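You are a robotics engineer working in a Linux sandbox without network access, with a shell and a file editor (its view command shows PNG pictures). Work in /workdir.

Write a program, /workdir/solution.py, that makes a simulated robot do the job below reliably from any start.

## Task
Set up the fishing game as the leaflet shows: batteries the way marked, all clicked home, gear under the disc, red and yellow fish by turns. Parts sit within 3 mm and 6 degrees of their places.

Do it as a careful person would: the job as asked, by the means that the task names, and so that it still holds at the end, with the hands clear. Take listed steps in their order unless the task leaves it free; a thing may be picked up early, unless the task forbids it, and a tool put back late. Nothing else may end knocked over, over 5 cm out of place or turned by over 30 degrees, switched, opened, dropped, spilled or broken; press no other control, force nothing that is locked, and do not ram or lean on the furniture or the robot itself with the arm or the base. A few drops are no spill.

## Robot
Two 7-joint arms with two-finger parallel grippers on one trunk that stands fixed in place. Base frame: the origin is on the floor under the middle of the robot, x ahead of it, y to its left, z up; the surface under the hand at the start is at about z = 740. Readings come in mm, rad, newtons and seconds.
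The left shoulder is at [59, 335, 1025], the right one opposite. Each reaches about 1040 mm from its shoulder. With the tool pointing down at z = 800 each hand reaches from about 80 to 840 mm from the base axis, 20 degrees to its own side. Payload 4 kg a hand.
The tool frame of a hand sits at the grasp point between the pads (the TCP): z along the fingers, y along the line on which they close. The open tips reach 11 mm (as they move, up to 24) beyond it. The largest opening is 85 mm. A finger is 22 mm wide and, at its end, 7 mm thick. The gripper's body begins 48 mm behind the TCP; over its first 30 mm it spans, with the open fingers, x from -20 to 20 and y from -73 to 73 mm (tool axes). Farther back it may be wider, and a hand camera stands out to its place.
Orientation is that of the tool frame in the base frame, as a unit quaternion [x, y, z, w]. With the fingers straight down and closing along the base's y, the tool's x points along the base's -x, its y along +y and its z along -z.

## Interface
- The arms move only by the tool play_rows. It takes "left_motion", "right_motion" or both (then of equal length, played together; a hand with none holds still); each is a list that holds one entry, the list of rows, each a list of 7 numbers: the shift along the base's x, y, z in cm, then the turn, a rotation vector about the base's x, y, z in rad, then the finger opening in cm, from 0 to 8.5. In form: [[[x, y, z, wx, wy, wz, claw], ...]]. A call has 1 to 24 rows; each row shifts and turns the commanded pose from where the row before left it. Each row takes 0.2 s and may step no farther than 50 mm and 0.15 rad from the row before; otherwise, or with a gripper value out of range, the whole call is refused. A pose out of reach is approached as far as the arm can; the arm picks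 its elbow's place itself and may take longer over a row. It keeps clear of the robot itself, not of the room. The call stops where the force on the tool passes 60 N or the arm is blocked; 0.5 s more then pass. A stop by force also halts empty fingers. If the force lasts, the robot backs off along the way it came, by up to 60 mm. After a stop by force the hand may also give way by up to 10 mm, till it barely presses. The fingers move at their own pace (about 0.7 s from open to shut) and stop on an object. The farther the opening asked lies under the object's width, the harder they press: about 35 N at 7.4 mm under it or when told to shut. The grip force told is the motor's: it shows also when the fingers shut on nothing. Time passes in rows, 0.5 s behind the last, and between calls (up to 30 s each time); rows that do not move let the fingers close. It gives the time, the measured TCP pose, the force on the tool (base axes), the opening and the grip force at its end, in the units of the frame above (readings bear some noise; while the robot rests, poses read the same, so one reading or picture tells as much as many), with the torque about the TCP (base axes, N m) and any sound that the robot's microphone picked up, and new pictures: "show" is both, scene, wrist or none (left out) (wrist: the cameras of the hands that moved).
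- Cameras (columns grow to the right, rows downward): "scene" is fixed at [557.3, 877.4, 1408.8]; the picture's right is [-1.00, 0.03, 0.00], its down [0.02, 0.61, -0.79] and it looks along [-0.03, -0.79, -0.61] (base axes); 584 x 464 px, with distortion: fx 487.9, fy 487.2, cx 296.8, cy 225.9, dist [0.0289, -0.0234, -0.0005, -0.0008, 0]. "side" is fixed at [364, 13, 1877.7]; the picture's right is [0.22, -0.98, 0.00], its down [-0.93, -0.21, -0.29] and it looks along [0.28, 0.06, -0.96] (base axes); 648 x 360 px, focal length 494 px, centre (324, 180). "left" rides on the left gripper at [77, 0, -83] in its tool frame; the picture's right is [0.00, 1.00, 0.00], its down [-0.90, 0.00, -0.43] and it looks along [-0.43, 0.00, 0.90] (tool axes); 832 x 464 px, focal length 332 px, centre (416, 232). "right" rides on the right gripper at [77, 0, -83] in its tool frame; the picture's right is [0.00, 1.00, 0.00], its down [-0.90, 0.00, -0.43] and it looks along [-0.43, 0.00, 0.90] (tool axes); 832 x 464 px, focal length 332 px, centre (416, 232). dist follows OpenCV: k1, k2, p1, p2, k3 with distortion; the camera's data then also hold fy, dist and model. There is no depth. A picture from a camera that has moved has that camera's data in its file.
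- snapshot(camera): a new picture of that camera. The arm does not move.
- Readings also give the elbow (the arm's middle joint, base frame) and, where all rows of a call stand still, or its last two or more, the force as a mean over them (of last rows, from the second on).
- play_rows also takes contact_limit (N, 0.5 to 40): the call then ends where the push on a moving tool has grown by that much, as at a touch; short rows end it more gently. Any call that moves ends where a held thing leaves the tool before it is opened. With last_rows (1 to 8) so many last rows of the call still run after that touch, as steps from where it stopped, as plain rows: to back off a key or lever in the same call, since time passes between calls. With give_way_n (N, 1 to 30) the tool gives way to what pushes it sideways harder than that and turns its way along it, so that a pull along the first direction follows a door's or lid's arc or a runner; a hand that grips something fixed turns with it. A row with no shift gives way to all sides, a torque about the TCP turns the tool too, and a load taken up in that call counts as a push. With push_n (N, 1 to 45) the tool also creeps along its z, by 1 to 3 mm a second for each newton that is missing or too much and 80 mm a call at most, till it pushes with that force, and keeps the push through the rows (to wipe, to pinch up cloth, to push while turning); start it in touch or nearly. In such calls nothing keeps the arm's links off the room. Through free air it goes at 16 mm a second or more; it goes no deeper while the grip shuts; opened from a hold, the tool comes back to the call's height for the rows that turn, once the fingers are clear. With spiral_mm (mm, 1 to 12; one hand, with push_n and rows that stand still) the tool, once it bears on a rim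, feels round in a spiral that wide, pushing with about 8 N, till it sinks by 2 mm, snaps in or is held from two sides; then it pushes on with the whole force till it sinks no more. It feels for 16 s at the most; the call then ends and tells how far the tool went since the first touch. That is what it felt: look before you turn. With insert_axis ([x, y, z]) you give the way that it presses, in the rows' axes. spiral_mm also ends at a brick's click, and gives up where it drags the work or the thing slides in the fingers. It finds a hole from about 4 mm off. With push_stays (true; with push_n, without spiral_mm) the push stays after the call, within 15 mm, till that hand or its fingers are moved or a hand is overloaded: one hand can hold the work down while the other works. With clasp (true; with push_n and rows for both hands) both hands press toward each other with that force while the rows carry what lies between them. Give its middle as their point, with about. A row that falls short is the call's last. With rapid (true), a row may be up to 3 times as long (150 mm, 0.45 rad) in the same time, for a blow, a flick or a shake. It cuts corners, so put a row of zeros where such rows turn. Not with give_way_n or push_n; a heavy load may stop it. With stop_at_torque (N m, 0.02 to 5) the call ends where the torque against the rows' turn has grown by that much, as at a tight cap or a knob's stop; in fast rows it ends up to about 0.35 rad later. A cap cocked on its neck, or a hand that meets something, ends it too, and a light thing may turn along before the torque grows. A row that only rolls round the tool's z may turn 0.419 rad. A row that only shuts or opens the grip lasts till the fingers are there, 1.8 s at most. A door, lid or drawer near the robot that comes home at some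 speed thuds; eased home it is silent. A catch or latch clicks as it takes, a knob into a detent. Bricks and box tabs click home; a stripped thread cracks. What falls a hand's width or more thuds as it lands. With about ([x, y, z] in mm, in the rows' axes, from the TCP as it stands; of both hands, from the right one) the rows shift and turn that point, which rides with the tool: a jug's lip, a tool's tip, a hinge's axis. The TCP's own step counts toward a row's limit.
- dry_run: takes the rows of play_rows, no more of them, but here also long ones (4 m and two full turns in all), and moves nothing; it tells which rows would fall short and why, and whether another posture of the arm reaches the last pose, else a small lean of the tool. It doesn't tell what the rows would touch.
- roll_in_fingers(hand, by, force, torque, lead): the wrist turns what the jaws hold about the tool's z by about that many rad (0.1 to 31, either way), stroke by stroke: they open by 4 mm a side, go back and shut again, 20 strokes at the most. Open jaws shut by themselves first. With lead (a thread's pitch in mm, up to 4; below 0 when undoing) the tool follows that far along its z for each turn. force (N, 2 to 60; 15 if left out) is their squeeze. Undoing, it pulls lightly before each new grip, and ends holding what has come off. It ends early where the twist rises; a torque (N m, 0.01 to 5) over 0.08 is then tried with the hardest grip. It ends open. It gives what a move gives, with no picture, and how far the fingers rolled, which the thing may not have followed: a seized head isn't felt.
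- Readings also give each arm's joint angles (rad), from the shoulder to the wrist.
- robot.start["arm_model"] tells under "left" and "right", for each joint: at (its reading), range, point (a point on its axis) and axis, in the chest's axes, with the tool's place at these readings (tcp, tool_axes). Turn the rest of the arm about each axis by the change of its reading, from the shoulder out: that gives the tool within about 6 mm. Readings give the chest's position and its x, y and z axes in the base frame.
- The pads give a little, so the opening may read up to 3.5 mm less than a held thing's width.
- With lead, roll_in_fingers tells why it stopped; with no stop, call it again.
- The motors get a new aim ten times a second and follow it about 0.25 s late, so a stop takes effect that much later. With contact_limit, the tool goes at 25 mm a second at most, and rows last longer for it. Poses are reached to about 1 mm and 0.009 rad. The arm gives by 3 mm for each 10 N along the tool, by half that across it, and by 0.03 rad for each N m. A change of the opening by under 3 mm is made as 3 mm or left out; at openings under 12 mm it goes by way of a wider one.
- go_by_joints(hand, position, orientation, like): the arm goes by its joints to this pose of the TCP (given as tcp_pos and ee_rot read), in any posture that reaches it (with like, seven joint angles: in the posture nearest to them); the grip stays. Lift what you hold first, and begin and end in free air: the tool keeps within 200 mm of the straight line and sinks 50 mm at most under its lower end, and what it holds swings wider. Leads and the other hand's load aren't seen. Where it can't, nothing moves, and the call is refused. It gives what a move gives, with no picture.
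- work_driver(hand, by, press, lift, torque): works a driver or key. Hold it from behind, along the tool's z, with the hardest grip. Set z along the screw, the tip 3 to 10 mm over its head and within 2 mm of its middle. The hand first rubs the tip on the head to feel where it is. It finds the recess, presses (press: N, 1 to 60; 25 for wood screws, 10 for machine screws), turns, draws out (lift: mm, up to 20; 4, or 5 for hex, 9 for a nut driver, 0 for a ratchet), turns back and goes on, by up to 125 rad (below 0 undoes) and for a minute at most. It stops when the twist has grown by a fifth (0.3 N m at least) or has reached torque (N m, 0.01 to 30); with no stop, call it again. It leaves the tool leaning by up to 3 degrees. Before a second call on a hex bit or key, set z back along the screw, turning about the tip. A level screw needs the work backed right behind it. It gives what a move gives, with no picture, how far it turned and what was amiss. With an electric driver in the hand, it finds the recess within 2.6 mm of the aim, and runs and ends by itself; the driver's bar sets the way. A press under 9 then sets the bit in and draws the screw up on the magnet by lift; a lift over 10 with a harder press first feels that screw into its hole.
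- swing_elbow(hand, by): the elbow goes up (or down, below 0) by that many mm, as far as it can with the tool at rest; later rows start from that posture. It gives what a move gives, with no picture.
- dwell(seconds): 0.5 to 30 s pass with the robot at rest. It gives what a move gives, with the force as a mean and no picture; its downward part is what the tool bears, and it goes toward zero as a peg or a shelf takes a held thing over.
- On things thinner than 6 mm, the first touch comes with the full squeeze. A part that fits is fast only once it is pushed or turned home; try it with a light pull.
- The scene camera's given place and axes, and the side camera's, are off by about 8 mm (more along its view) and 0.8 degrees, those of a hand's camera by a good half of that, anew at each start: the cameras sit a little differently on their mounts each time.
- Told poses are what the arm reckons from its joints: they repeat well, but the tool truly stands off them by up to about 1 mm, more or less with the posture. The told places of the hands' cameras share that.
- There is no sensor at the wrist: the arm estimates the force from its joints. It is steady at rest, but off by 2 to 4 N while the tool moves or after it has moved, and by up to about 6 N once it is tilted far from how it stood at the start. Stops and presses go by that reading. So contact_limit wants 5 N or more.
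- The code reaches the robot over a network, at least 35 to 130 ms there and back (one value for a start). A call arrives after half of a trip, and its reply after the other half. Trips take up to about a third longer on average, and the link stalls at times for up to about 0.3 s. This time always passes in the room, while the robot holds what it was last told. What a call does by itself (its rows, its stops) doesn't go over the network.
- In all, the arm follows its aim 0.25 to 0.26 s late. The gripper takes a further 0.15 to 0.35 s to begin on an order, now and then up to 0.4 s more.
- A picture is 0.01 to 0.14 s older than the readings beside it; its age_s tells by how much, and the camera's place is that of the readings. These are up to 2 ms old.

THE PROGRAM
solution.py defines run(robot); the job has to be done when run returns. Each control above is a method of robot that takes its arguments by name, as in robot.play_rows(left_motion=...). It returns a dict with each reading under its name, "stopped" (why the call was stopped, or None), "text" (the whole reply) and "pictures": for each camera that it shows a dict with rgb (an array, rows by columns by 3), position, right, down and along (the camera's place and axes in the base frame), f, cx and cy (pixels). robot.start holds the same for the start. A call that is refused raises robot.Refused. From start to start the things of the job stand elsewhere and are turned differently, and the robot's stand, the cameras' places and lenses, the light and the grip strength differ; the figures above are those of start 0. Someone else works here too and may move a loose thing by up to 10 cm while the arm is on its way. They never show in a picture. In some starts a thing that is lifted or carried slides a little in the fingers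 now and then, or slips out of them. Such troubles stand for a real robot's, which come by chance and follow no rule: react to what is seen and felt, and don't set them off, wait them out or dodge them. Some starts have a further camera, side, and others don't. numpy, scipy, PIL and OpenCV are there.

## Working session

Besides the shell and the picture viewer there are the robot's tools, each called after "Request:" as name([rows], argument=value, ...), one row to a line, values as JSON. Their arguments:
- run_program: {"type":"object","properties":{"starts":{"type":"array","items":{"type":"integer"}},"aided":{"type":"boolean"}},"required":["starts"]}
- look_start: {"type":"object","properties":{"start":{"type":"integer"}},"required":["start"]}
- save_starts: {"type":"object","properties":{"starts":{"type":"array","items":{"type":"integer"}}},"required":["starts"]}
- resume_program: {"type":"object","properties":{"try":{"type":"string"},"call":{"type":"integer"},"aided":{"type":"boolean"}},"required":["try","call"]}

Start 0 reads:
time_s: 0.0
left_tcp_pos: [481.3, 252.3, 1013.9]
left_ee_rot: [0.0, 1.0, -0.001, 0.001]
left_contact_force: [0.0, 0.0, 0.0]
left_wrist_torque: [0.0, 0.0, 0.0]
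left_width: 85.2
left_gripper_force: 0.1
left_joint angles: [-0.14, 0.351, -0.443, 1.573, 0.155, 1.251, 2.813]
left_elbow: [200.0, 356.1, 1420.8]
right_tcp_pos: [503.4, -202.9, 1011.3]
right_ee_rot: [0.0, 1.0, 0.001, -0.001]
right_contact_force: [0.0, 0.0, 0.0]
right_wrist_torque: [0.0, 0.0, 0.0]
right_width: 85.2
right_gripper_force: 0.0
right_joint angles: [-0.307, 0.572, -0.979, 1.454, 0.475, 1.368, 2.449]
right_elbow: [271.0, -405.1, 1381.0]
chest position: [-0.0, 0.1, 1024.7]
chest axes: [[1.0, 0.0004, 0.0], [-0.0004, 1.0, 0.0], [0.0, 0.0, 1.0]]
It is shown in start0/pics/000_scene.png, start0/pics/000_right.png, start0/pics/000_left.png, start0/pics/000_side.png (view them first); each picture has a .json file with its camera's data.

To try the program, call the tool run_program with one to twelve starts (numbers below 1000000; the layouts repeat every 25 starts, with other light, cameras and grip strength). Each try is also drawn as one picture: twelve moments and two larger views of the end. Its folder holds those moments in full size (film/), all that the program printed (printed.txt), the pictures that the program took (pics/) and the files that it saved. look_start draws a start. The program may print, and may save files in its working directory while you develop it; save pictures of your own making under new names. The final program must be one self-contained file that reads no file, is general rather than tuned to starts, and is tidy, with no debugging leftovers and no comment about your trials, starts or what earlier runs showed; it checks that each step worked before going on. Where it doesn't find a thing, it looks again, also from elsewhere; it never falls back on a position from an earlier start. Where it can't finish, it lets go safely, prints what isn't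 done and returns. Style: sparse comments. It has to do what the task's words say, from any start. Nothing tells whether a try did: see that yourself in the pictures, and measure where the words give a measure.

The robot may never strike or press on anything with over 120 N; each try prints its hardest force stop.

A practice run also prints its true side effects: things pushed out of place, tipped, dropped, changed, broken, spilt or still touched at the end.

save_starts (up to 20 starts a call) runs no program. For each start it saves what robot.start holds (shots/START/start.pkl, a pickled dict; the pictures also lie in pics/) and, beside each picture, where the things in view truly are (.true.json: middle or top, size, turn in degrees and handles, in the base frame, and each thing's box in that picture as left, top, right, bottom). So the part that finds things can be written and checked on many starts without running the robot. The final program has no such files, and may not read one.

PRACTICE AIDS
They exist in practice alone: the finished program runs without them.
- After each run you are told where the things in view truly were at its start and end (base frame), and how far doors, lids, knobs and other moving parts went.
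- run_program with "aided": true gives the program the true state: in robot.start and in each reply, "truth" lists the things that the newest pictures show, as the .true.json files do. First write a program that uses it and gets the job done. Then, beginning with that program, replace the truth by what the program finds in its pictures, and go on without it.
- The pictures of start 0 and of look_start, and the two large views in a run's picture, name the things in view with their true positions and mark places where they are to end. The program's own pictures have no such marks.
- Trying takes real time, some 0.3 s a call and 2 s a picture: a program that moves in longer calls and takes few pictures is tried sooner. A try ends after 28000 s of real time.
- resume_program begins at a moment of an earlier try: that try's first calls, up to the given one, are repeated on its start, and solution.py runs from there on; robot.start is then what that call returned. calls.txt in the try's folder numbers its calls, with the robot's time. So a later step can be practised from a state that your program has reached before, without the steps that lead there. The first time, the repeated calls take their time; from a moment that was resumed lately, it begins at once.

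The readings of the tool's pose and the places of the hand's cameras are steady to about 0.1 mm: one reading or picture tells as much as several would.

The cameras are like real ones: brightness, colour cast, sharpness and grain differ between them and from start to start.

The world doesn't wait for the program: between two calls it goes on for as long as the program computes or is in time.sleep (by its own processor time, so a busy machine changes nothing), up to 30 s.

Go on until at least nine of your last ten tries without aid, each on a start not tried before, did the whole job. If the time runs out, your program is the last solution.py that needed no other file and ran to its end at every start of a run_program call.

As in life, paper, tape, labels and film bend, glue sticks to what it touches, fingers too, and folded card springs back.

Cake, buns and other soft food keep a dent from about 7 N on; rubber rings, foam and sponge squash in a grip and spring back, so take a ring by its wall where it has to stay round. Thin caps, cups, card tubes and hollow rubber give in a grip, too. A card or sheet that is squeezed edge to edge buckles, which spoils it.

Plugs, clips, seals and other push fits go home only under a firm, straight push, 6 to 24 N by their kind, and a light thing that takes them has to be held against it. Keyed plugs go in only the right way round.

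```bash
cd /workdir; ls -laR . | head -50; for f in start0/pics/*.json; do echo $f; cat $f; echo; done; nproc; free -g; python3 -c "import cv2, scipy, numpy; print(cv2.__version__, scipy.__version__, numpy.__version__)"
```

```text
.:
total 16
drwxr-xr-x  4 agent agent 4096 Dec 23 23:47 .
drwxr-xr-x 22 root  root  4096 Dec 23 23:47 ..
drwxr-xr-x  2 agent agent 4096 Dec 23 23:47 pics
drwxr-xr-x  3 agent agent 4096 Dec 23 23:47 start0

./pics:
total 8
drwxr-xr-x 2 agent agent 4096 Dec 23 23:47 .
drwxr-xr-x 4 agent agent 4096 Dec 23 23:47 ..

./start0:
total 12
drwxr-xr-x 3 agent agent 4096 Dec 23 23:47 .
drwxr-xr-x 4 agent agent 4096 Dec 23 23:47 ..
drwxr-xr-x 2 agent agent 4096 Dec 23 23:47 pics

./start0/pics:
total 1736
drwxr-xr-x 2 agent agent   4096 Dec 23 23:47 .
drwxr-xr-x 3 agent agent   4096 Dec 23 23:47 ..
-rw-r--r-- 1 agent agent    194 Jan  1  1970 000_left.json
-rw-r--r-- 1 agent agent 541782 Jan  1  1970 000_left.png
-rw-r--r-- 1 agent agent    190 Jan  1  1970 000_right.json
-rw-r--r-- 1 agent agent 422363 Jan  1  1970 000_right.png
-rw-r--r-- 1 agent agent    275 Jan  1  1970 000_scene.json
-rw-r--r-- 1 agent agent 452880 Jan  1  1970 000_scene.png
-rw-r--r-- 1 agent agent    195 Jan  1  1970 000_side.json
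-rw-r--r-- 1 agent agent 326134 Jan  1  1970 000_side.png
start0/pics/000_left.json
{"position": [404.2, 253.3, 1097.4], "right": [-0.001, 1.0, -0.0035], "down": [0.9008, 0.0024, 0.4341], "along": [0.4341, -0.0028, -0.9008], "f": 331.5, "cx": 416.0, "cy": 232.0, "age_s": 0.111}
start0/pics/000_right.json
{"position": [427.7, -203.7, 1095.5], "right": [-0.0005, 1.0, 0.0001], "down": [0.9029, 0.0004, 0.43], "along": [0.43, 0.0003, -0.9029], "f": 331.5, "cx": 416.0, "cy": 232.0, "age_s": 0.104}
start0/pics/000_scene.json
{"position": [557.3, 877.4, 1408.8], "right": [-0.9995, 0.0329, 0.0], "down": [0.0201, 0.6103, -0.7919], "along": [-0.026, -0.7915, -0.6107], "f": 487.9, "cx": 296.8, "cy": 225.9, "fy": 487.2, "dist": [0.0289, -0.0234, -0.0005, -0.0008, 0], "model": "radial", "age_s": 0.114}
start0/pics/000_side.json
{"position": [364.0, 13.0, 1877.7], "right": [0.2212, -0.9752, 0.0], "down": [-0.9338, -0.2118, -0.2885], "along": [0.2813, 0.0638, -0.9575], "f": 494.5, "cx": 324.0, "cy": 180.0, "age_s": 0.116}
2
               total        used        free      shared  buff/cache   available
Mem:               3           0           3           0           0           3
Swap:              0           0           0
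4.12.0 1.16.1 2.3.5
```

View /workdir/start0/pics/000_scene.png

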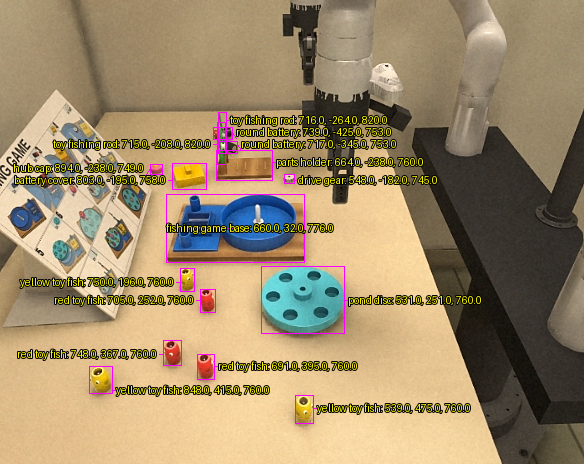

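View /workdir/start0/pics/000_right.png

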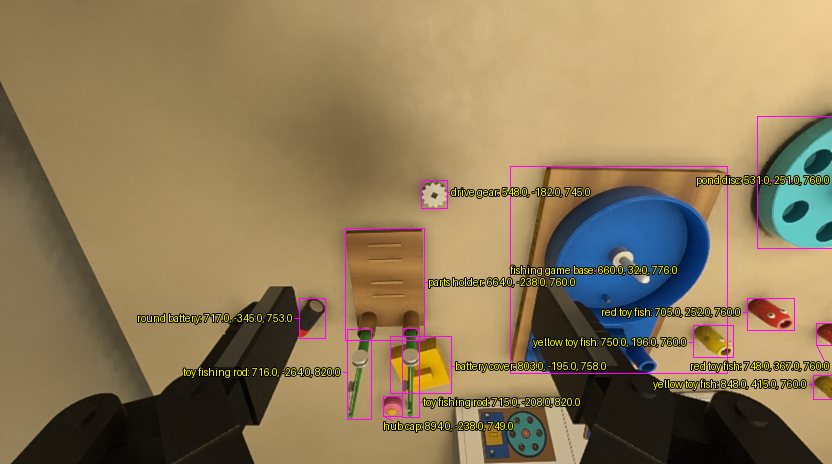

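View /workdir/start0/pics/000_left.png

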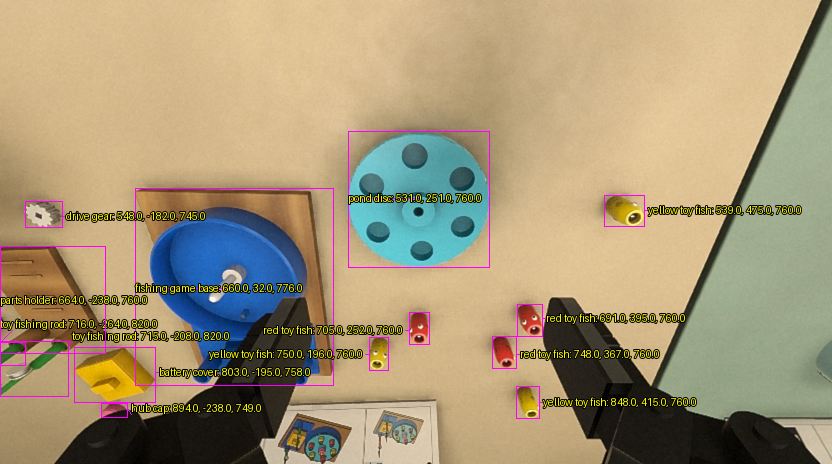

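View /workdir/start0/pics/000_side.png

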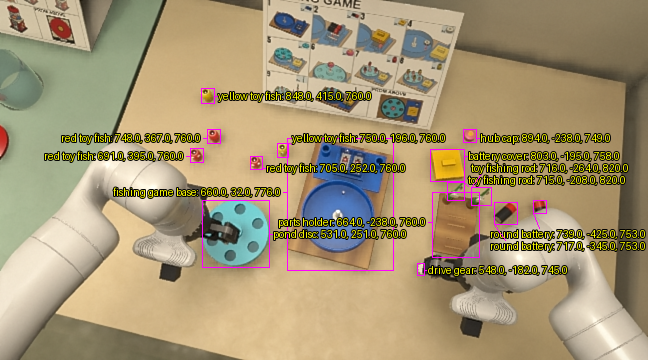

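Request:
save_starts(starts=[0,1,2,3,4,5,6,7,8,9,10,11])

```text
shots/0: start.pkl, pics/000_scene.true.json, pics/000_right.true.json, pics/000_left.true.json, pics/000_side.true.json
shots/1: start.pkl, pics/000_scene.true.json, pics/000_right.true.json, pics/000_left.true.json, pics/000_side.true.json
shots/2: start.pkl, pics/000_scene.true.json, pics/000_right.true.json, pics/000_left.true.json, pics/000_side.true.json
shots/3: start.pkl, pics/000_scene.true.json, pics/000_right.true.json, pics/000_left.true.json, pics/000_side.true.json
shots/4: start.pkl, pics/000_scene.true.json, pics/000_right.true.json, pics/000_left.true.json, pics/000_side.true.json
shots/5: start.pkl, pics/000_scene.true.json, pics/000_right.true.json, pics/000_left.true.json, pics/000_side.true.json
shots/6: start.pkl, pics/000_scene.true.json, pics/000_right.true.json, pics/000_left.true.json, pics/000_side.true.json
shots/7: start.pkl, pics/000_scene.true.json, pics/000_right.true.json, pics/000_left.true.json, pics/000_side.true.json
shots/8: start.pkl, pics/000_scene.true.json, pics/000_right.true.json, pics/000_left.true.json, pics/000_side.true.json
shots/9: start.pkl, pics/000_scene.true.json, pics/000_right.true.json, pics/000_left.true.json, pics/000_side.true.json
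shots/10: start.pkl, pics/000_scene.true.json, pics/000_right.true.json, pics/000_left.true.json, pics/000_side.true.json
shots/11: start.pkl, pics/000_scene.true.json, pics/000_right.true.json, pics/000_left.true.json, pics/000_side.true.json
```

```bash
cd /workdir; ls -R shots/0; cat shots/0/pics/000_side.true.json; echo; python3 -c "
import pickle
d=pickle.load(open('shots/0/start.pkl','rb'))
for k,v in d.items():
    if k=='pictures':
        for c,p in v.items(): print(c,{a:(b if a!='rgb' else b.shape) for a,b in p.items()})
    else: print(k,repr(v))
"
```

```text
shots/0:
pics
start.pkl

shots/0/pics:
000_left.json
000_left.png
000_left.true.json
000_right.json
000_right.png
000_right.true.json
000_scene.json
000_scene.png
000_scene.true.json
000_side.json
000_side.png
000_side.true.json
{"time_s": 0.0, "things": [{"name": "fishing game base", "centre": [660.0, 32.0, 776.0], "size": [280.0, 190.0, 73.0], "yaw": -1.0, "tilt": 0, "foot_top_z": [740.0, 813.0], "box": [287, 138, 393, 270]}, {"name": "drive gear", "centre": [548.0, -182.0, 745.0], "size": [27.0, 27.0, 11.0], "yaw": 152.0, "tilt": 0, "foot_top_z": [740.0, 751.0], "box": [417, 263, 424, 275]}, {"name": "pond disc", "centre": [531.0, 251.0, 760.0], "size": [151.0, 151.0, 41.0], "yaw": -56.0, "tilt": 0, "foot_top_z": [740.0, 781.0], "box": [202, 200, 269, 267]}, {"name": "red toy fish", "centre": [705.0, 252.0, 760.0], "size": [24.0, 24.0, 40.0], "yaw": -62.0, "tilt": 0, "foot_top_z": [740.0, 780.0], "box": [250, 156, 262, 169]}, {"name": "yellow toy fish", "centre": [750.0, 196.0, 760.0], "size": [24.0, 24.0, 40.0], "yaw": -113.0, "tilt": 0, "foot_top_z": [740.0, 780.0], "box": [277, 143, 288, 157]}, {"name": "red toy fish", "centre": [691.0, 395.0, 760.0], "size": [24.0, 24.0, 40.0], "yaw": -59.0, "tilt":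 0, "foot_top_z": [740.0, 780.0], "box": [190, 148, 203, 162]}, {"name": "yellow toy fish", "centre": [539.0, 475.0, 760.0], "size": [24.0, 24.0, 40.0], "yaw": -135.0, "tilt": 0, "foot_top_z": [740.0, 780.0]}, {"name": "red toy fish", "centre": [748.0, 367.0, 760.0], "size": [24.0, 24.0, 40.0], "yaw": 152.0, "tilt": 0, "foot_top_z": [740.0, 780.0], "box": [207, 129, 220, 143]}, {"name": "yellow toy fish", "centre": [848.0, 415.0, 760.0], "size": [24.0, 24.0, 40.0], "yaw": 150.0, "tilt": 0, "foot_top_z": [740.0, 780.0], "box": [201, 88, 214, 103]}, {"name": "toy fishing rod", "centre": [715.0, -208.0, 820.0], "size": [18.0, 17.0, 140.0], "yaw": -88.0, "tilt": 0, "foot_top_z": [750.0, 890.0], "box": [447, 182, 464, 200]}, {"name": "toy fishing rod", "centre": [716.0, -264.0, 820.0], "size": [18.0, 17.0, 140.0], "yaw": -88.0, "tilt": 0, "foot_top_z": [750.0, 890.0], "box": [471, 187, 491, 205]}, {"name": "round battery", "centre": [739.0, -425.0, 753.0], "size": [50.0, 26.0, 26.0], "yaw": 21.0, "tilt": 0, "foot_top_z": [740.0, 765.0], "box": [533, 200, 546, 213]}, {"name": "round battery", "centre": [717.0, -345.0, 753.0], "size": [50.0, 26.0, 26.0], "yaw": -37.0, "tilt": 0, "foot_top_z": [740.0, 765.0], "box": [494, 202, 517, 224]}, {"name": "battery cover", "centre": [803.0, -195.0, 758.0], "size": [66.0, 70.0, 36.0], "yaw": 108.0, "tilt": 0, "foot_top_z": [740.0, 776.0], "box": [430, 149, 464, 181]}, {"name": "hub cap", "centre": [894.0, -238.0, 749.0], "size": [30.0, 30.0, 18.0], "yaw": -29.0, "tilt": 0, "foot_top_z": [740.0, 758.0], "box": [463, 129, 476, 142]}, {"name": "parts holder", "centre": [664.0, -238.0, 760.0], "size": [90.0, 140.0, 40.0], "yaw": -88.0, "tilt": 0, "foot_top_z": [740.0, 780.0], "box": [432, 192, 479, 257]}]}
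stopped None
text 'time_s: 0.0\nleft_tcp_pos: [481.3, 252.3, 1013.9]\nleft_ee_rot: [0.0, 1.0, -0.001, 0.001]\nleft_contact_force: [0.0, 0.0, 0.0]\nleft_wrist_torque: [0.0, 0.0, 0.0]\nleft_width: 85.2\nleft_gripper_force: 0.1\nleft_joint angles: [-0.14, 0.351, -0.443, 1.573, 0.155, 1.251, 2.813]\nleft_elbow: [200.0, 356.1, 1420.8]\nright_tcp_pos: [503.4, -202.9, 1011.3]\nright_ee_rot: [0.0, 1.0, 0.001, -0.001]\nright_contact_force: [0.0, 0.0, 0.0]\nright_wrist_torque: [0.0, 0.0, 0.0]\nright_width: 85.2\nright_gripper_force: 0.0\nright_joint angles: [-0.307, 0.572, -0.979, 1.454, 0.475, 1.368, 2.449]\nright_elbow: [271.0, -405.1, 1381.0]\nchest position: [-0.0, 0.1, 1024.7]\nchest axes: [[1.0, 0.0004, 0.0], [-0.0004, 1.0, 0.0], [0.0, 0.0, 1.0]]'
time_s 0.0
left_tcp_pos [481.3, 252.3, 1013.9]
left_ee_rot [0.0, 1.0, -0.001, 0.001]
left_contact_force [0.0, 0.0, 0.0]
left_wrist_torque [0.0, 0.0, 0.0]
left_width 85.2
left_gripper_force 0.1
left_joint angles [-0.14, 0.351, -0.443, 1.573, 0.155, 1.251, 2.813]
left_elbow [200.0, 356.1, 1420.8]
right_tcp_pos [503.4, -202.9, 1011.3]
right_ee_rot [0.0, 1.0, 0.001, -0.001]
right_contact_force [0.0, 0.0, 0.0]
right_wrist_torque [0.0, 0.0, 0.0]
right_width 85.2
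right_gripper_force 0.0
right_joint angles [-0.307, 0.572, -0.979, 1.454, 0.475, 1.368, 2.449]
right_elbow [271.0, -405.1, 1381.0]
chest position [-0.0, 0.1, 1024.7]
chest axes [[1.0, 0.0004, 0.0], [-0.0004, 1.0, 0.0], [0.0, 0.0, 1.0]]
scene {'position': array([ 557.3,  877.4, 1408.8]), 'right': array([-0.9995,  0.0329,  0.    ]), 'down': array([ 0.0201,  0.6103, -0.7919]), 'along': array([-0.026 , -0.7915, -0.6107]), 'f': 487.9, 'cx': 296.8, 'cy': 225.9, 'fy': 487.2, 'dist': array([ 0.0289, -0.0234, -0.0005, -0.0008,  0.    ]), 'model': 'radial', 'age_s': 0.114, 'rgb': (464, 584, 3)}
right {'position': array([ 427.7, -203.7, 1095.5]), 'right': array([-5.e-04,  1.e+00,  1.e-04]), 'down': array([9.029e-01, 4.000e-04, 4.300e-01]), 'along': array([ 4.300e-01,  3.000e-04, -9.029e-01]), 'f': 331.5, 'cx': 416.0, 'cy': 232.0, 'age_s': 0.104, 'rgb': (464, 832, 3)}
left {'position': array([ 404.2,  253.3, 1097.4]), 'right': array([-0.001 ,  1.    , -0.0035]), 'down': array([0.9008, 0.0024, 0.4341]), 'along': array([ 0.4341, -0.0028, -0.9008]), 'f': 331.5, 'cx': 416.0, 'cy': 232.0, 'age_s': 0.111, 'rgb': (464, 832, 3)}
side {'position': array([ 364. ,   13. , 1877.7]), 'right': array([ 0.2212, -0.9752,  0.    ]), 'down': array([-0.9338, -0.2118, -0.2885]), 'along': array([ 0.2813,  0.0638, -0.9575]), 'f': 494.5, 'cx': 324.0, 'cy': 180.0, 'age_s': 0.116, 'rgb': (360, 648, 3)}
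arm_model {'left': {'at': [-0.13998, 0.35099, -0.44384, 1.57254, 0.15481, 1.2507, 2.81277], 'range': [[-3.05433, 3.05433], [-2.19911, 2.19911], [-3.05433, 3.05433], [0.03491, 2.53073], [-3.05433, 3.05433], [-2.04204, 2.04204], [-3.05433, 3.05433]], 'point': [[60.0, 330.0, -128.4], [59.3, 335.3, 0.0], [130.0, 351.7, 197.6], [199.9, 355.7, 396.0], [385.5, 285.7, 331.9], [480.7, 253.0, 298.8], [481.0, 252.5, 131.4]], 'axis': [[0.0, 0.0, -1.0], [-0.1394, 0.9902, 0.0], [0.3405, 0.0479, 0.939], [0.2733, 0.9505, -0.1477], [0.899, -0.307, -0.3122], [0.3228, 0.9465, -0.0011], [0.002, -0.0019, -1.0]], 'slides': [False, False, False, False, False, False, False], 'tcp': [481.3, 252.3, -10.7], 'tool_axes': [[-1.0, -0.0001, -0.002], [-0.0001, 1.0, -0.0019], [0.002, -0.0019, -1.0]]}, 'right': {'at': [-0.30665, 0.57264, -0.97913, 1.45316, 0.47438, 1.36904, 2.44835], 'range': [[-3.05433, 3.05433], [-2.19911, 2.19911], [-3.05433, 3.05433], [0.03491, 2.53073], [-3.05433, 3.05433], [-2.04204, 2.04204], [-3.05433, 3.05433]], 'point': [[60.0, -330.0, -128.4], [58.4, -335.1, 0.0], [165.1, -375.6, 176.8], [270.7, -405.3, 356.5], [424.5, -270.1, 317.4], [504.2, -203.6, 296.0], [503.6, -203.3, 128.6]], 'axis': [[0.0, 0.0, 1.0], [0.3019, 0.9533, 0.0], [-0.5166, 0.1636, -0.8405], [-0.4967, 0.7423, 0.4498], [-0.7533, -0.6261, 0.2014], [-0.6388, 0.7694, 0.0026], [0.0025, -0.0013, 1.0]], 'slides': [False, False, False, False, False, False, False], 'tcp': [503.3, -203.1, -13.5], 'tool_axes': [[-1.0, 0.0004, 0.0025], [0.0004, 1.0, 0.0013], [-0.0025, 0.0013, -1.0]]}}
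```

Request:
save_starts(starts=[12,13,14,15,16,17,18,19,20,21,22,23,24])

```text
shots/12: start.pkl, pics/000_scene.true.json, pics/000_right.true.json, pics/000_left.true.json, pics/000_side.true.json
shots/13: start.pkl, pics/000_scene.true.json, pics/000_right.true.json, pics/000_left.true.json, pics/000_side.true.json
shots/14: start.pkl, pics/000_scene.true.json, pics/000_right.true.json, pics/000_left.true.json, pics/000_side.true.json
shots/15: start.pkl, pics/000_scene.true.json, pics/000_right.true.json, pics/000_left.true.json, pics/000_side.true.json
shots/16: start.pkl, pics/000_scene.true.json, pics/000_right.true.json, pics/000_left.true.json, pics/000_side.true.json
shots/17: start.pkl, pics/000_scene.true.json, pics/000_right.true.json, pics/000_left.true.json, pics/000_side.true.json
shots/18: start.pkl, pics/000_scene.true.json, pics/000_right.true.json, pics/000_left.true.json, pics/000_side.true.json
shots/19: start.pkl, pics/000_scene.true.json, pics/000_right.true.json, pics/000_left.true.json, pics/000_side.true.json
shots/20: start.pkl, pics/000_scene.true.json, pics/000_right.true.json, pics/000_left.true.json, pics/000_side.true.json
shots/21: start.pkl, pics/000_scene.true.json, pics/000_right.true.json, pics/000_left.true.json, pics/000_side.true.json
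shots/22: start.pkl, pics/000_scene.true.json, pics/000_right.true.json, pics/000_left.true.json, pics/000_side.true.json
shots/23: start.pkl, pics/000_scene.true.json, pics/000_right.true.json, pics/000_left.true.json, pics/000_side.true.json
shots/24: start.pkl, pics/000_scene.true.json, pics/000_right.true.json, pics/000_left.true.json, pics/000_side.true.json
```

```bash
cd /workdir; mkdir -p tmp; cat > tools_montage.py <<'E'
import pickle, numpy as np, cv2, json, glob
ims=[]
for s in range(25):
    d=pickle.load(open(f'shots/{s}/start.pkl','rb'))
    p=d['pictures']
    print(s,{c:(v['rgb'].shape[:2],round(v['f']), 'dist' in v) for c,v in p.items()}, p['scene']['position'], d['left_tcp_pos'], d['right_tcp_pos'], d['chest position'])
    im=cv2.resize(p['scene']['rgb'],(584,464))
    cv2.putText(im,str(s),(5,30),0,1,(255,0,0),2)
    ims.append(im)
for k in range(3):
    sub=ims[k*9:k*9+9]
    while len(sub)<9: sub.append(np.zeros_like(ims[0]))
    cv2.imwrite(f'tmp/m{k}.png',np.vstack([np.hstack(sub[i*3:i*3+3]) for i in range(3)])[...,::-1])
for s in range(25):
    th={}
    for f in glob.glob(f'shots/{s}/pics/*.true.json'):
        for t in json.load(open(f))['things']:
            th[(t['name'],tuple(t['centre']))]=t
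    print('---',s)
    for k in sorted(th): 
        t=th[k]; print('  ',t['name'],t['centre'],t['size'],t['yaw'],t['tilt'], {a:b for a,b in t.items() if a not in('name','centre','size','yaw','tilt','box','foot_top_z')} or '')
E
python3 tools_montage.py > tmp/all.txt; head -120 tmp/all.txt
```

```text
0 {'scene': ((464, 584), 488, True), 'right': ((464, 832), 332, False), 'left': ((464, 832), 332, False), 'side': ((360, 648), 494, False)} [ 557.3  877.4 1408.8] [481.3, 252.3, 1013.9] [503.4, -202.9, 1011.3] [-0.0, 0.1, 1024.7]
1 {'scene': ((464, 584), 509, True), 'right': ((464, 832), 332, False), 'left': ((464, 832), 332, False), 'side': ((360, 648), 494, False)} [ 818.9  681.1 1664.5] [559.0, 299.4, 984.2] [430.7, -161.0, 1069.3] [0.1, -0.2, 1024.7]
2 {'scene': ((464, 584), 466, True), 'right': ((464, 832), 332, False), 'left': ((464, 832), 332, False), 'side': ((360, 648), 403, False)} [ 370.5  655.8 1453.8] [439.7, 133.7, 1070.7] [507.8, -368.0, 1010.3] [0.1, -0.1, 1024.8]
3 {'scene': ((464, 584), 459, True), 'right': ((464, 832), 332, False), 'left': ((464, 832), 332, False), 'side': ((360, 648), 442, False)} [ 713.9  409.9 1699.8] [526.9, 133.5, 1020.8] [529.3, -336.6, 1005.6] [0.1, 0.0, 1024.9]
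4 {'scene': ((464, 584), 477, True), 'right': ((464, 832), 332, False), 'left': ((464, 832), 332, False), 'side': ((360, 648), 394, False)} [ 388.5  716.  1436.3] [442.0, 126.8, 1082.7] [535.3, -327.5, 988.9] [0.0, -0.0, 1024.7]
5 {'scene': ((464, 584), 630, True), 'right': ((464, 832), 332, False), 'left': ((464, 832), 332, False), 'side': ((360, 648), 494, False)} [ 892.3  867.7 1826. ] [426.9, 170.4, 1096.4] [425.3, -175.3, 1062.5] [0.0, -0.2, 1024.9]
6 {'scene': ((464, 584), 470, True), 'right': ((464, 832), 332, False), 'left': ((464, 832), 332, False), 'side': ((360, 648), 494, False)} [ 592.7  797.9 1582.9] [507.9, 194.6, 1020.6] [484.6, -246.5, 1042.3] [0.1, 0.1, 1024.9]
7 {'scene': ((464, 584), 630, True), 'right': ((464, 832), 332, False), 'left': ((464, 832), 332, False), 'side': ((360, 648), 372, False)} [ -10.3 1300.3 1976.7] [412.4, 204.1, 1087.4] [426.4, -172.1, 1076.2] [0.0, -0.0, 1024.7]
8 {'scene': ((464, 584), 455, True), 'right': ((464, 832), 332, False), 'left': ((464, 832), 332, False), 'side': ((360, 648), 413, False)} [ 818.4  325.3 1688.8] [531.7, 112.1, 1011.0] [523.4, -346.3, 992.7] [0.0, 0.1, 1024.8]
9 {'scene': ((464, 584), 611, True), 'right': ((464, 832), 332, False), 'left': ((464, 832), 332, False), 'side': ((360, 648), 434, False)} [ 938.4 1024.9 1719.5] [500.3, 212.1, 1044.5] [497.7, -218.2, 983.4] [0.1, -0.0, 1024.9]
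10 {'scene': ((464, 584), 630, True), 'right': ((464, 832), 332, False), 'left': ((464, 832), 332, False), 'side': ((360, 648), 464, False)} [ 961.4  834.6 1859.4] [525.0, 141.3, 1007.0] [499.9, -213.4, 1037.4] [-0.1, -0.0, 1024.8]
11 {'scene': ((464, 584), 481, True), 'right': ((464, 832), 332, False), 'left': ((464, 832), 332, False), 'side': ((360, 648), 330, False)} [ 967.2  415.4 1603.2] [507.7, 195.3, 1012.6] [486.4, -242.7, 1061.3] [0.1, -0.0, 1024.7]
12 {'scene': ((464, 584), 445, True), 'right': ((464, 832), 332, False), 'left': ((464, 832), 332, False), 'side': ((360, 648), 351, False)} [ 915.3  692.1 1586.1] [502.4, 207.0, 1022.6] [507.4, -195.6, 1017.5] [-0.1, 0.1, 1024.9]
13 {'scene': ((464, 584), 630, True), 'right': ((464, 832), 332, False), 'left': ((464, 832), 332, False), 'side': ((360, 648), 363, False)} [ 158.8  700.3 1831.8] [374.6, 34.9, 1042.5] [454.9, -298.1, 1029.7] [0.1, 0.0, 1024.8]
14 {'scene': ((464, 584), 560, True), 'right': ((464, 832), 332, False), 'left': ((464, 832), 332, False), 'side': ((360, 648), 465, False)} [ 406.7  728.7 1452.3] [417.8, 190.3, 1067.7] [558.6, -285.0, 985.1] [0.1, 0.0, 1024.9]
15 {'scene': ((464, 584), 412, True), 'right': ((464, 832), 332, False), 'left': ((464, 832), 332, False), 'side': ((360, 648), 494, False)} [ 825.8 -537.7 1667.6] [528.8, 292.1, 989.5] [498.1, -218.1, 1020.4] [0.1, -0.1, 1024.9]
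16 {'scene': ((464, 584), 488, True), 'right': ((464, 832), 332, False), 'left': ((464, 832), 332, False), 'side': ((360, 648), 447, False)} [ 769.8  736.3 1471.3] [440.5, 131.3, 1066.0] [498.3, -217.6, 992.5] [-0.2, -0.1, 1025.0]
17 {'scene': ((464, 584), 457, True), 'right': ((464, 832), 332, False), 'left': ((464, 832), 332, False), 'side': ((360, 648), 307, False)} [ 960.8 -531.2 1494.3] [481.3, 252.1, 1077.1] [499.5, -214.9, 1051.6] [-0.1, 0.1, 1024.8]
18 {'scene': ((464, 584), 473, True), 'right': ((464, 832), 332, False), 'left': ((464, 832), 332, False), 'side': ((360, 648), 494, False)} [ 481.5  759.8 1416.1] [437.8, 141.9, 1056.1] [415.9, -195.9, 1088.3] [0.0, 0.1, 1024.8]
19 {'scene': ((464, 584), 409, True), 'right': ((464, 832), 332, False), 'left': ((464, 832), 332, False), 'side': ((360, 648), 382, False)} [ 945.1 -545.9 1700.7] [524.2, 143.0, 997.2] [474.0, -335.6, 1027.7] [0.1, 0.2, 1025.0]
20 {'scene': ((464, 584), 479, True), 'right': ((464, 832), 332, False), 'left': ((464, 832), 332, False), 'side': ((360, 648), 468, False)} [ 305.   825.1 1464.6] [439.3, 321.1, 1069.4] [434.9, -149.3, 1066.1] [0.1, 0.1, 1024.7]
21 {'scene': ((464, 584), 439, True), 'right': ((464, 832), 332, False), 'left': ((464, 832), 332, False), 'side': ((360, 648), 460, False)} [ 731.7  421.4 1673.5] [451.0, 89.7, 1081.9] [469.7, -273.8, 1046.9] [0.1, 0.0, 1024.7]
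22 {'scene': ((464, 584), 495, True), 'right': ((464, 832), 332, False), 'left': ((464, 832), 332, False), 'side': ((360, 648), 494, False)} [ 417.7  803.3 1470.6] [484.0, 247.2, 1037.5] [483.3, -246.7, 1012.4] [-0.1, -0.0, 1024.7]
23 {'scene': ((464, 584), 452, True), 'right': ((464, 832), 332, False), 'left': ((464, 832), 332, False), 'side': ((360, 648), 486, False)} [ 858.4  455.9 1623.6] [481.8, 251.1, 1004.8] [492.5, -229.4, 1034.9] [-0.1, -0.1, 1025.0]
24 {'scene': ((464, 584), 450, True), 'right': ((464, 832), 332, False), 'left': ((464, 832), 332, False), 'side': ((360, 648), 494, False)} [ 675.9  541.2 1715.6] [499.1, 216.1, 1021.9] [473.0, -268.2, 1080.6] [0.1, 0.0, 1024.7]
--- 0
   battery cover [803.0, -195.0, 758.0] [66.0, 70.0, 36.0] 108.0 0 
   drive gear [548.0, -182.0, 745.0] [27.0, 27.0, 11.0] 152.0 0 
   fishing game base [660.0, 32.0, 776.0] [280.0, 190.0, 73.0] -1.0 0 
   hub cap [894.0, -238.0, 749.0] [30.0, 30.0, 18.0] -29.0 0 
   parts holder [664.0, -238.0, 760.0] [90.0, 140.0, 40.0] -88.0 0 
   pond disc [531.0, 251.0, 760.0] [151.0, 151.0, 41.0] -56.0 0 
   red toy fish [691.0, 395.0, 760.0] [24.0, 24.0, 40.0] -59.0 0 
   red toy fish [705.0, 252.0, 760.0] [24.0, 24.0, 40.0] -62.0 0 
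   red toy fish [748.0, 367.0, 760.0] [24.0, 24.0, 40.0] 152.0 0 
   round battery [717.0, -345.0, 753.0] [50.0, 26.0, 26.0] -37.0 0 
   round battery [739.0, -425.0, 753.0] [50.0, 26.0, 26.0] 21.0 0 
   toy fishing rod [715.0, -208.0, 820.0] [18.0, 17.0, 140.0] -88.0 0 
   toy fishing rod [716.0, -264.0, 820.0] [18.0, 17.0, 140.0] -88.0 0 
   yellow toy fish [539.0, 475.0, 760.0] [24.0, 24.0, 40.0] -135.0 0 
   yellow toy fish [750.0, 196.0, 760.0] [24.0, 24.0, 40.0] -113.0 0 
   yellow toy fish [848.0, 415.0, 760.0] [24.0, 24.0, 40.0] 150.0 0 
--- 1
   battery cover [854.0, -406.0, 758.0] [66.0, 70.0, 36.0] 171.0 0 
   drive gear [779.0, -278.0, 745.0] [27.0, 27.0, 11.0] 59.0 0 
   fishing game base [425.0, -30.0, 776.0] [280.0, 190.0, 73.0] 4.0 0 
   hub cap [589.0, -391.0, 749.0] [30.0, 30.0, 18.0] -54.0 0 
   parts holder [520.0, -237.0, 760.0] [90.0, 140.0, 40.0] -124.0 0 
   pond disc [498.0, 216.0, 760.0] [151.0, 151.0, 41.0] -18.0 0 
   red toy fish [564.0, 455.0, 760.0] [24.0, 24.0, 40.0] 88.0 0 
   red toy fish [727.0, 116.0, 760.0] [24.0, 24.0, 40.0] 31.0 0 
   red toy fish [799.0, 157.0, 760.0] [24.0, 24.0, 40.0] -180.0 0 
   round battery [714.0, -66.0, 753.0] [50.0, 26.0, 26.0] -11.0 0 
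   round battery [775.0, -172.0, 753.0] [50.0, 26.0, 26.0] -87.0 0 
   toy fishing rod [548.0, -289.0, 820.0] [18.0, 17.0, 140.0] -124.0 0 
   toy fishing rod [579.0, -242.0, 820.0] [18.0, 17.0, 140.0] -124.0 0 
   yellow toy fish [592.0, 365.0, 760.0] [24.0, 24.0, 40.0] 138.0 0 
   yellow toy fish [696.0, 297.0, 760.0] [24.0, 24.0, 40.0] -164.0 0 
   yellow toy fish [723.0, 201.0, 760.0] [24.0, 24.0, 40.0] -73.0 0 
--- 2
   battery cover [342.0, -305.0, 758.0] [66.0, 70.0, 36.0] -89.0 0 
   drive gear [699.0, -411.0, 745.0] [27.0, 27.0, 11.0] 161.0 0 
   fishing game base [528.0, -94.0, 776.0] [280.0, 190.0, 73.0] -90.0 0 
   hub cap [484.0, -320.0, 749.0] [30.0, 30.0, 18.0] -177.0 0 
   parts holder [631.0, -304.0, 760.0] [90.0, 140.0, 40.0] -89.0 0 
   pond disc [574.0, 152.0, 760.0] [151.0, 151.0, 41.0] 88.0 0 
   red toy fish [575.0, 350.0, 760.0] [24.0, 24.0, 40.0] -119.0 0 
   red toy fish [722.0, 60.0, 760.0] [24.0, 24.0, 40.0] -51.0 0 
   red toy fish [782.0, -181.0, 760.0] [24.0, 24.0, 40.0] -39.0 0 
   round battery [629.0, -462.0, 753.0] [50.0, 26.0, 26.0] 162.0 0 
   round battery [692.0, -199.0, 753.0] [50.0, 26.0, 26.0] 60.0 0 
   toy fishing rod [682.0, -274.0, 820.0] [18.0, 17.0, 140.0] -89.0 0 
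   toy fishing rod [683.0, -330.0, 820.0] [18.0, 17.0, 140.0] -89.0 0 
   yellow toy fish [483.0, 265.0, 760.0] [24.0, 24.0, 40.0] 7.0 0 
   yellow toy fish [747.0, 139.0, 760.0] [24.0, 24.0, 40.0] -58.0 0 
   yellow toy fish [830.0, 141.0, 760.0] [24.0, 24.0, 40.0] -78.0 0 
--- 3
   battery cover [677.0, -514.0, 758.0] [66.0, 70.0, 36.0] -95.0 0 
   drive gear [662.0, -123.0, 745.0] [27.0, 27.0, 11.0] 75.0 0 
   fishing game base [465.0, -192.0, 776.0] [280.0, 190.0, 73.0] 14.0 0 
   hub cap [901.0, -389.0, 749.0] [30.0, 30.0, 18.0] 128.0 0 
   parts holder [616.0, -406.0, 760.0] [90.0, 140.0, 40.0] -85.0 0 
   pond disc [404.0, 84.0, 760.0] [151.0, 151.0, 41.0] -156.0 0 
   red toy fish [506.0, 241.0, 760.0] [24.0, 24.0, 40.0] -47.0 0 
   red toy fish [777.0, -76.0, 760.0] [24.0, 24.0, 40.0] 116.0 0 
   red toy fish [787.0, 176.0, 760.0] [24.0, 24.0, 40.0] 96.0 0 
   round battery [650.0, -12.0, 753.0] [50.0, 26.0, 26.0] -52.0 0 
   round battery [727.0, -253.0, 753.0] [50.0, 26.0, 26.0] -26.0 0 
   toy fishing rod [665.0, -374.0, 820.0] [18.0, 17.0, 140.0] -85.0 0 
   toy fishing rod [670.0, -430.0, 820.0] [18.0, 17.0, 140.0] -85.0 0 
   yellow toy fish [433.0, 234.0, 760.0] [24.0, 24.0, 40.0] -54.0 0 
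   yellow toy fish [719.0, 29.0, 760.0] [24.0, 24.0, 40.0] -134.0 0 
   yellow toy fish [721.0, 259.0, 760.0] [24.0, 24.0, 40.0] -48.0 0 
--- 4
   battery cover [536.0, -518.0, 758.0] [66.0, 70.0, 36.0] -1.0 0 
   drive gear [645.0, -386.0, 745.0] [27.0, 27.0, 11.0] -136.0 0 
   fishing game base [503.0, -81.0, 776.0] [280.0, 190.0, 73.0] 7.0 0 
   hub cap [706.0, -340.0, 749.0] [30.0, 30.0, 18.0] -92.0 0 
   parts holder [589.0, -274.0, 760.0] [90.0, 140.0, 40.0] -90.0 0 
   pond disc [463.0, 170.0, 760.0] [151.0, 151.0, 41.0] -100.0 0 
   red toy fish [651.0, 269.0, 760.0] [24.0, 24.0, 40.0] 109.0 0 
   red toy fish [705.0, 295.0, 760.0] [24.0, 24.0, 40.0] -85.0 0 
   red toy fish [792.0, -44.0, 760.0] [24.0, 24.0, 40.0] -91.0 0 
   round battery [465.0, -269.0, 753.0] [50.0, 26.0, 26.0] -74.0 0 
   round battery [614.0, -482.0, 753.0] [50.0, 26.0, 26.0] -16.0 0 
   toy fishing rod [640.0, -302.0, 820.0] [18.0, 17.0, 140.0] -90.0 0 
   toy fishing rod [640.0, -246.0, 820.0] [18.0, 17.0, 140.0] -90.0 0 
   yellow toy fish [458.0, 310.0, 760.0] [24.0, 24.0, 40.0] -170.0 0 
   yellow toy fish [656.0, 390.0, 760.0] [24.0, 24.0, 40.0] 119.0 0 
   yellow toy fish [715.0, 79.0, 760.0] [24.0, 24.0, 40.0] -21.0 0 
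--- 5
   battery cover [553.0, -410.0, 758.0] [66.0, 70.0, 36.0] 123.0 0 
   drive gear [455.0, -88.0, 745.0] [27.0, 27.0, 11.0] 43.0 0 
   fishing game base [622.0, -79.0, 776.0] [280.0, 190.0, 73.0] -87.0 0 
   hub cap [749.0, -486.0, 749.0] [30.0, 30.0, 18.0] 6.0 0 
   parts holder [620.0, -295.0, 760.0] [90.0, 140.0, 40.0] -90.0 0 
   pond disc [499.0, 209.0, 760.0] [151.0, 151.0, 41.0] -71.0 0 
   red toy fish [608.0, 363.0, 760.0] [24.0, 24.0, 40.0] -99.0 0 
   red toy fish [673.0, 216.0, 760.0] [24.0, 24.0, 40.0] -82.0 0 
   red toy fish [765.0, 113.0, 760.0] [24.0, 24.0, 40.0] -147.0 0 
```

View /workdir/tmp/m0.png

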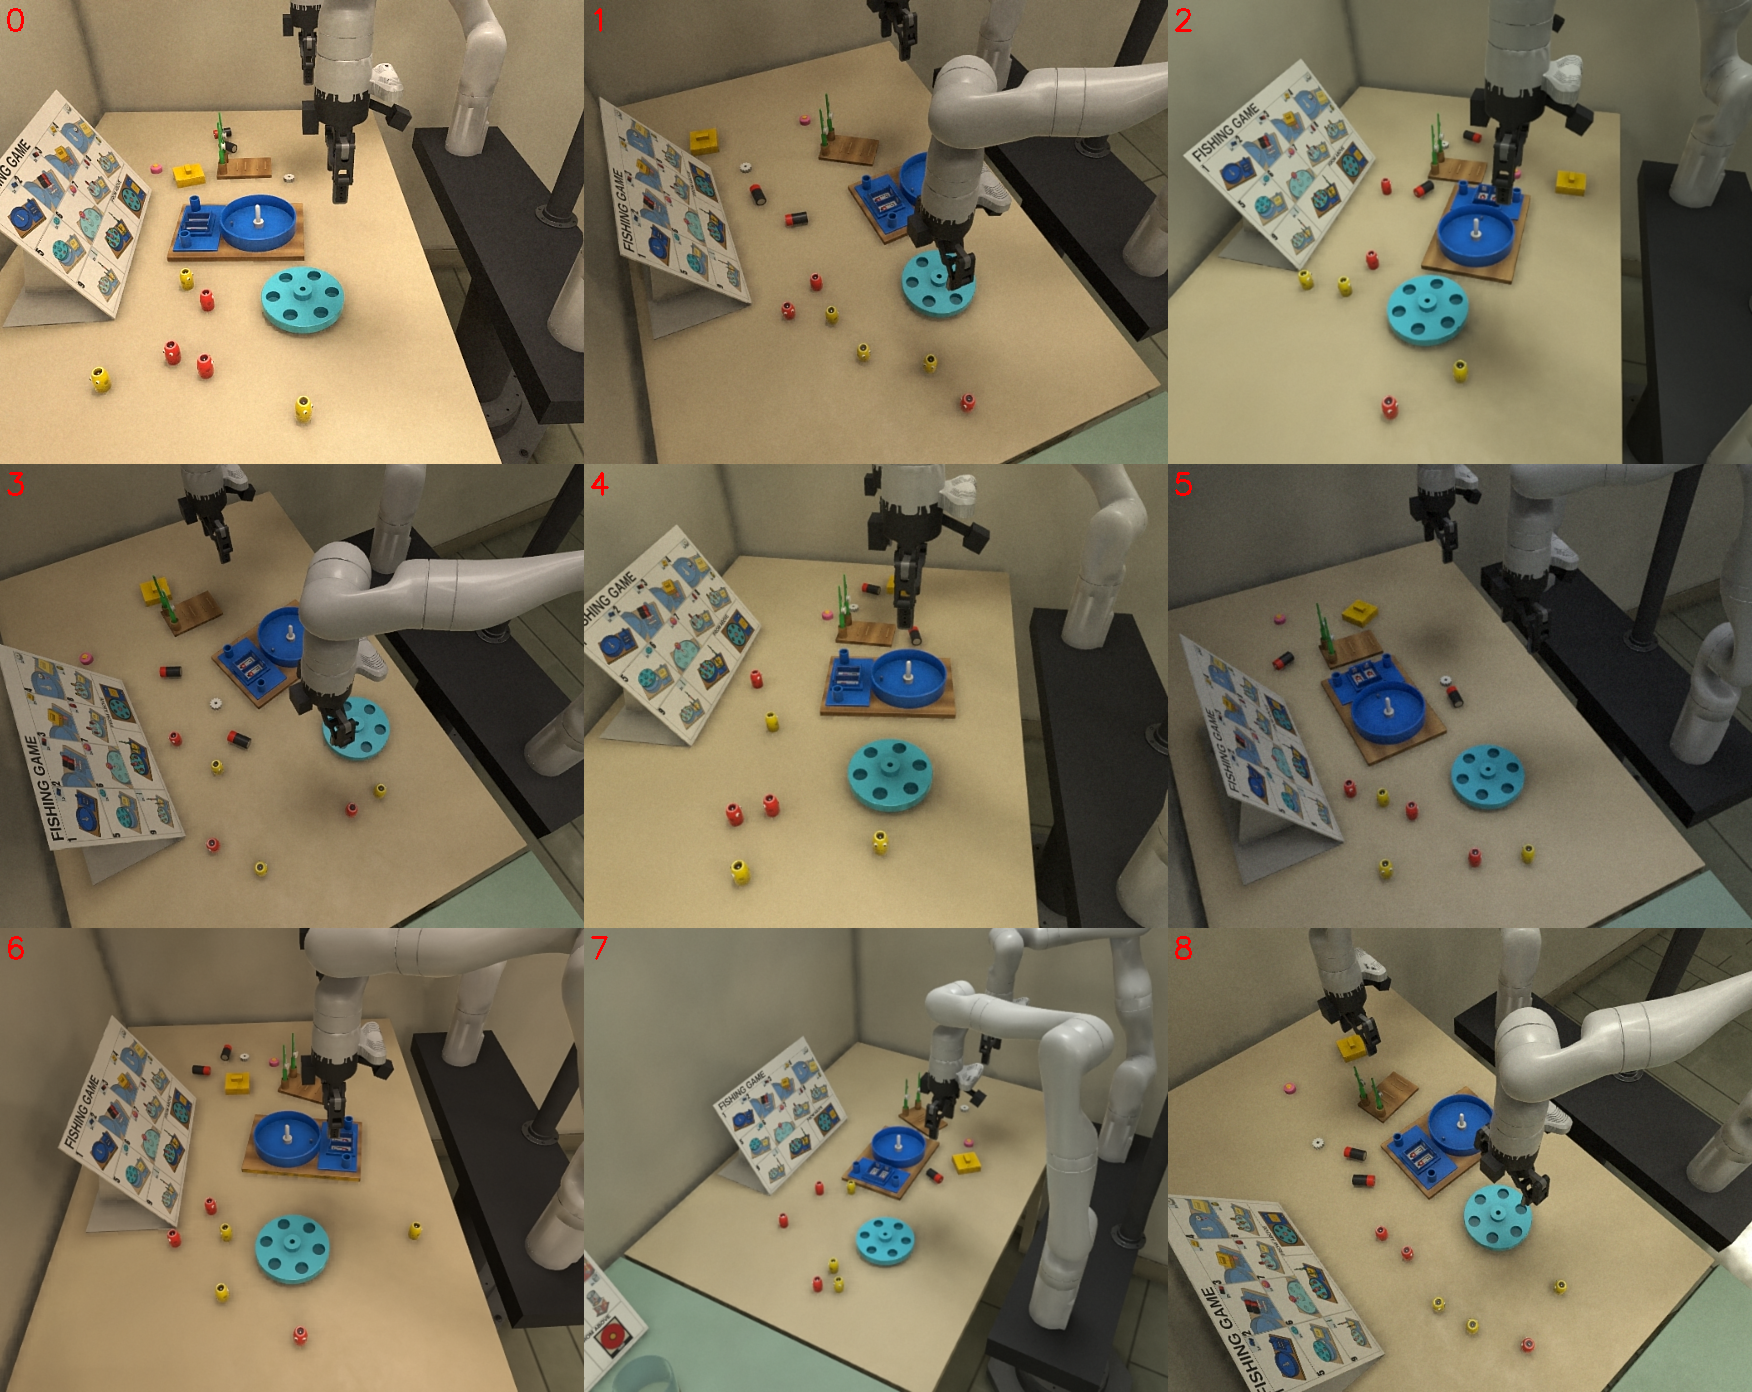

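```bash
cd /workdir; cat > tools_layout.py <<'E'
import json,glob,numpy as np,cv2
def things(s):
    th={}
    for f in glob.glob(f'shots/{s}/pics/*.true.json'):
        for t in json.load(open(f))['things']:
            th[(t['name'],tuple(t['centre']))]=t
    return list(th.values())
if __name__=='__main__':
    col={'fishing game base':(255,0,0),'drive gear':(0,0,0),'pond disc':(200,200,0),'red toy fish':(0,0,255),'yellow toy fish':(0,200,230),'toy fishing rod':(0,160,0),'round battery':(60,60,60),'battery cover':(0,160,255),'hub cap':(200,0,255),'parts holder':(30,80,130)}
    ims=[];rng={}
    for s in range(25):
        im=np.full((260,380,3),255,np.uint8)
        P=lambda x,y:(int(190-y*0.3),int(310-x*0.3))
        T=things(s)
        if len(T)!=16: print(s,len(T),[t['name'] for t in T])
        for t in T:
            c=t['centre'];a=np.radians(t['yaw']);u=np.array([np.cos(a),np.sin(a)]);v=np.array([-u[1],u[0]])
            rng.setdefault(t['name'],[]).append(c+t['size'])
            pts=[P(*(c[:2]+u*i*t['size'][0]/2+v*j*t['size'][1]/2)) for i,j in((1,1),(1,-1),(-1,-1),(-1,1))]
            cv2.polylines(im,[np.array(pts)],True,col.get(t['name'],(128,128,128)),1 if t['size'][0]>60 else 2)
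            if 'base' in t['name']: cv2.line(im,P(*c[:2]),P(*(c[:2]+u*140)),(255,0,0),1)
        cv2.putText(im,str(s),(5,20),0,0.7,(0,0,0),2);cv2.rectangle(im,(0,0),(379,259),(0,0,0))
        ims.append(im)
    cv2.imwrite('tmp/lay.png',np.vstack([np.hstack(ims[i*5:i*5+5]) for i in range(5)]))
    for k,v in rng.items(): print(k,np.min(v,0),np.max(v,0))
E
python3 tools_layout.py
```

```text
fishing game base [ 425. -192.  776.  280.  190.   73.] [660.  64. 776. 280. 190.  73.]
drive gear [ 378. -520.  745.   27.   27.   11.] [779. -88. 745.  27.  27.  11.]
pond disc [404.  83. 760. 151. 151.  41.] [664. 322. 760. 151. 151.  41.]
red toy fish [ 452. -181.  760.   24.   24.   40.] [897. 525. 760.  24.  24.  40.]
yellow toy fish [327.  29. 760.  24.  24.  40.] [848. 533. 760.  24.  24.  40.]
toy fishing rod [ 528. -430.  820.   18.   17.  140.] [765. -32. 820.  18.  17. 140.]
round battery [ 401. -482.  753.   50.   26.   26.] [818.  58. 763.  50.  26.  26.]
battery cover [ 342. -574.  758.   66.   70.   36.] [854. -69. 758.  66.  70.  36.]
hub cap [ 433. -550.  749.   30.   30.   18.] [901. -13. 749.  30.  30.  18.]
parts holder [ 482. -406.  760.   90.  140.   40.] [710. -71. 760.  90. 140.  40.]
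```

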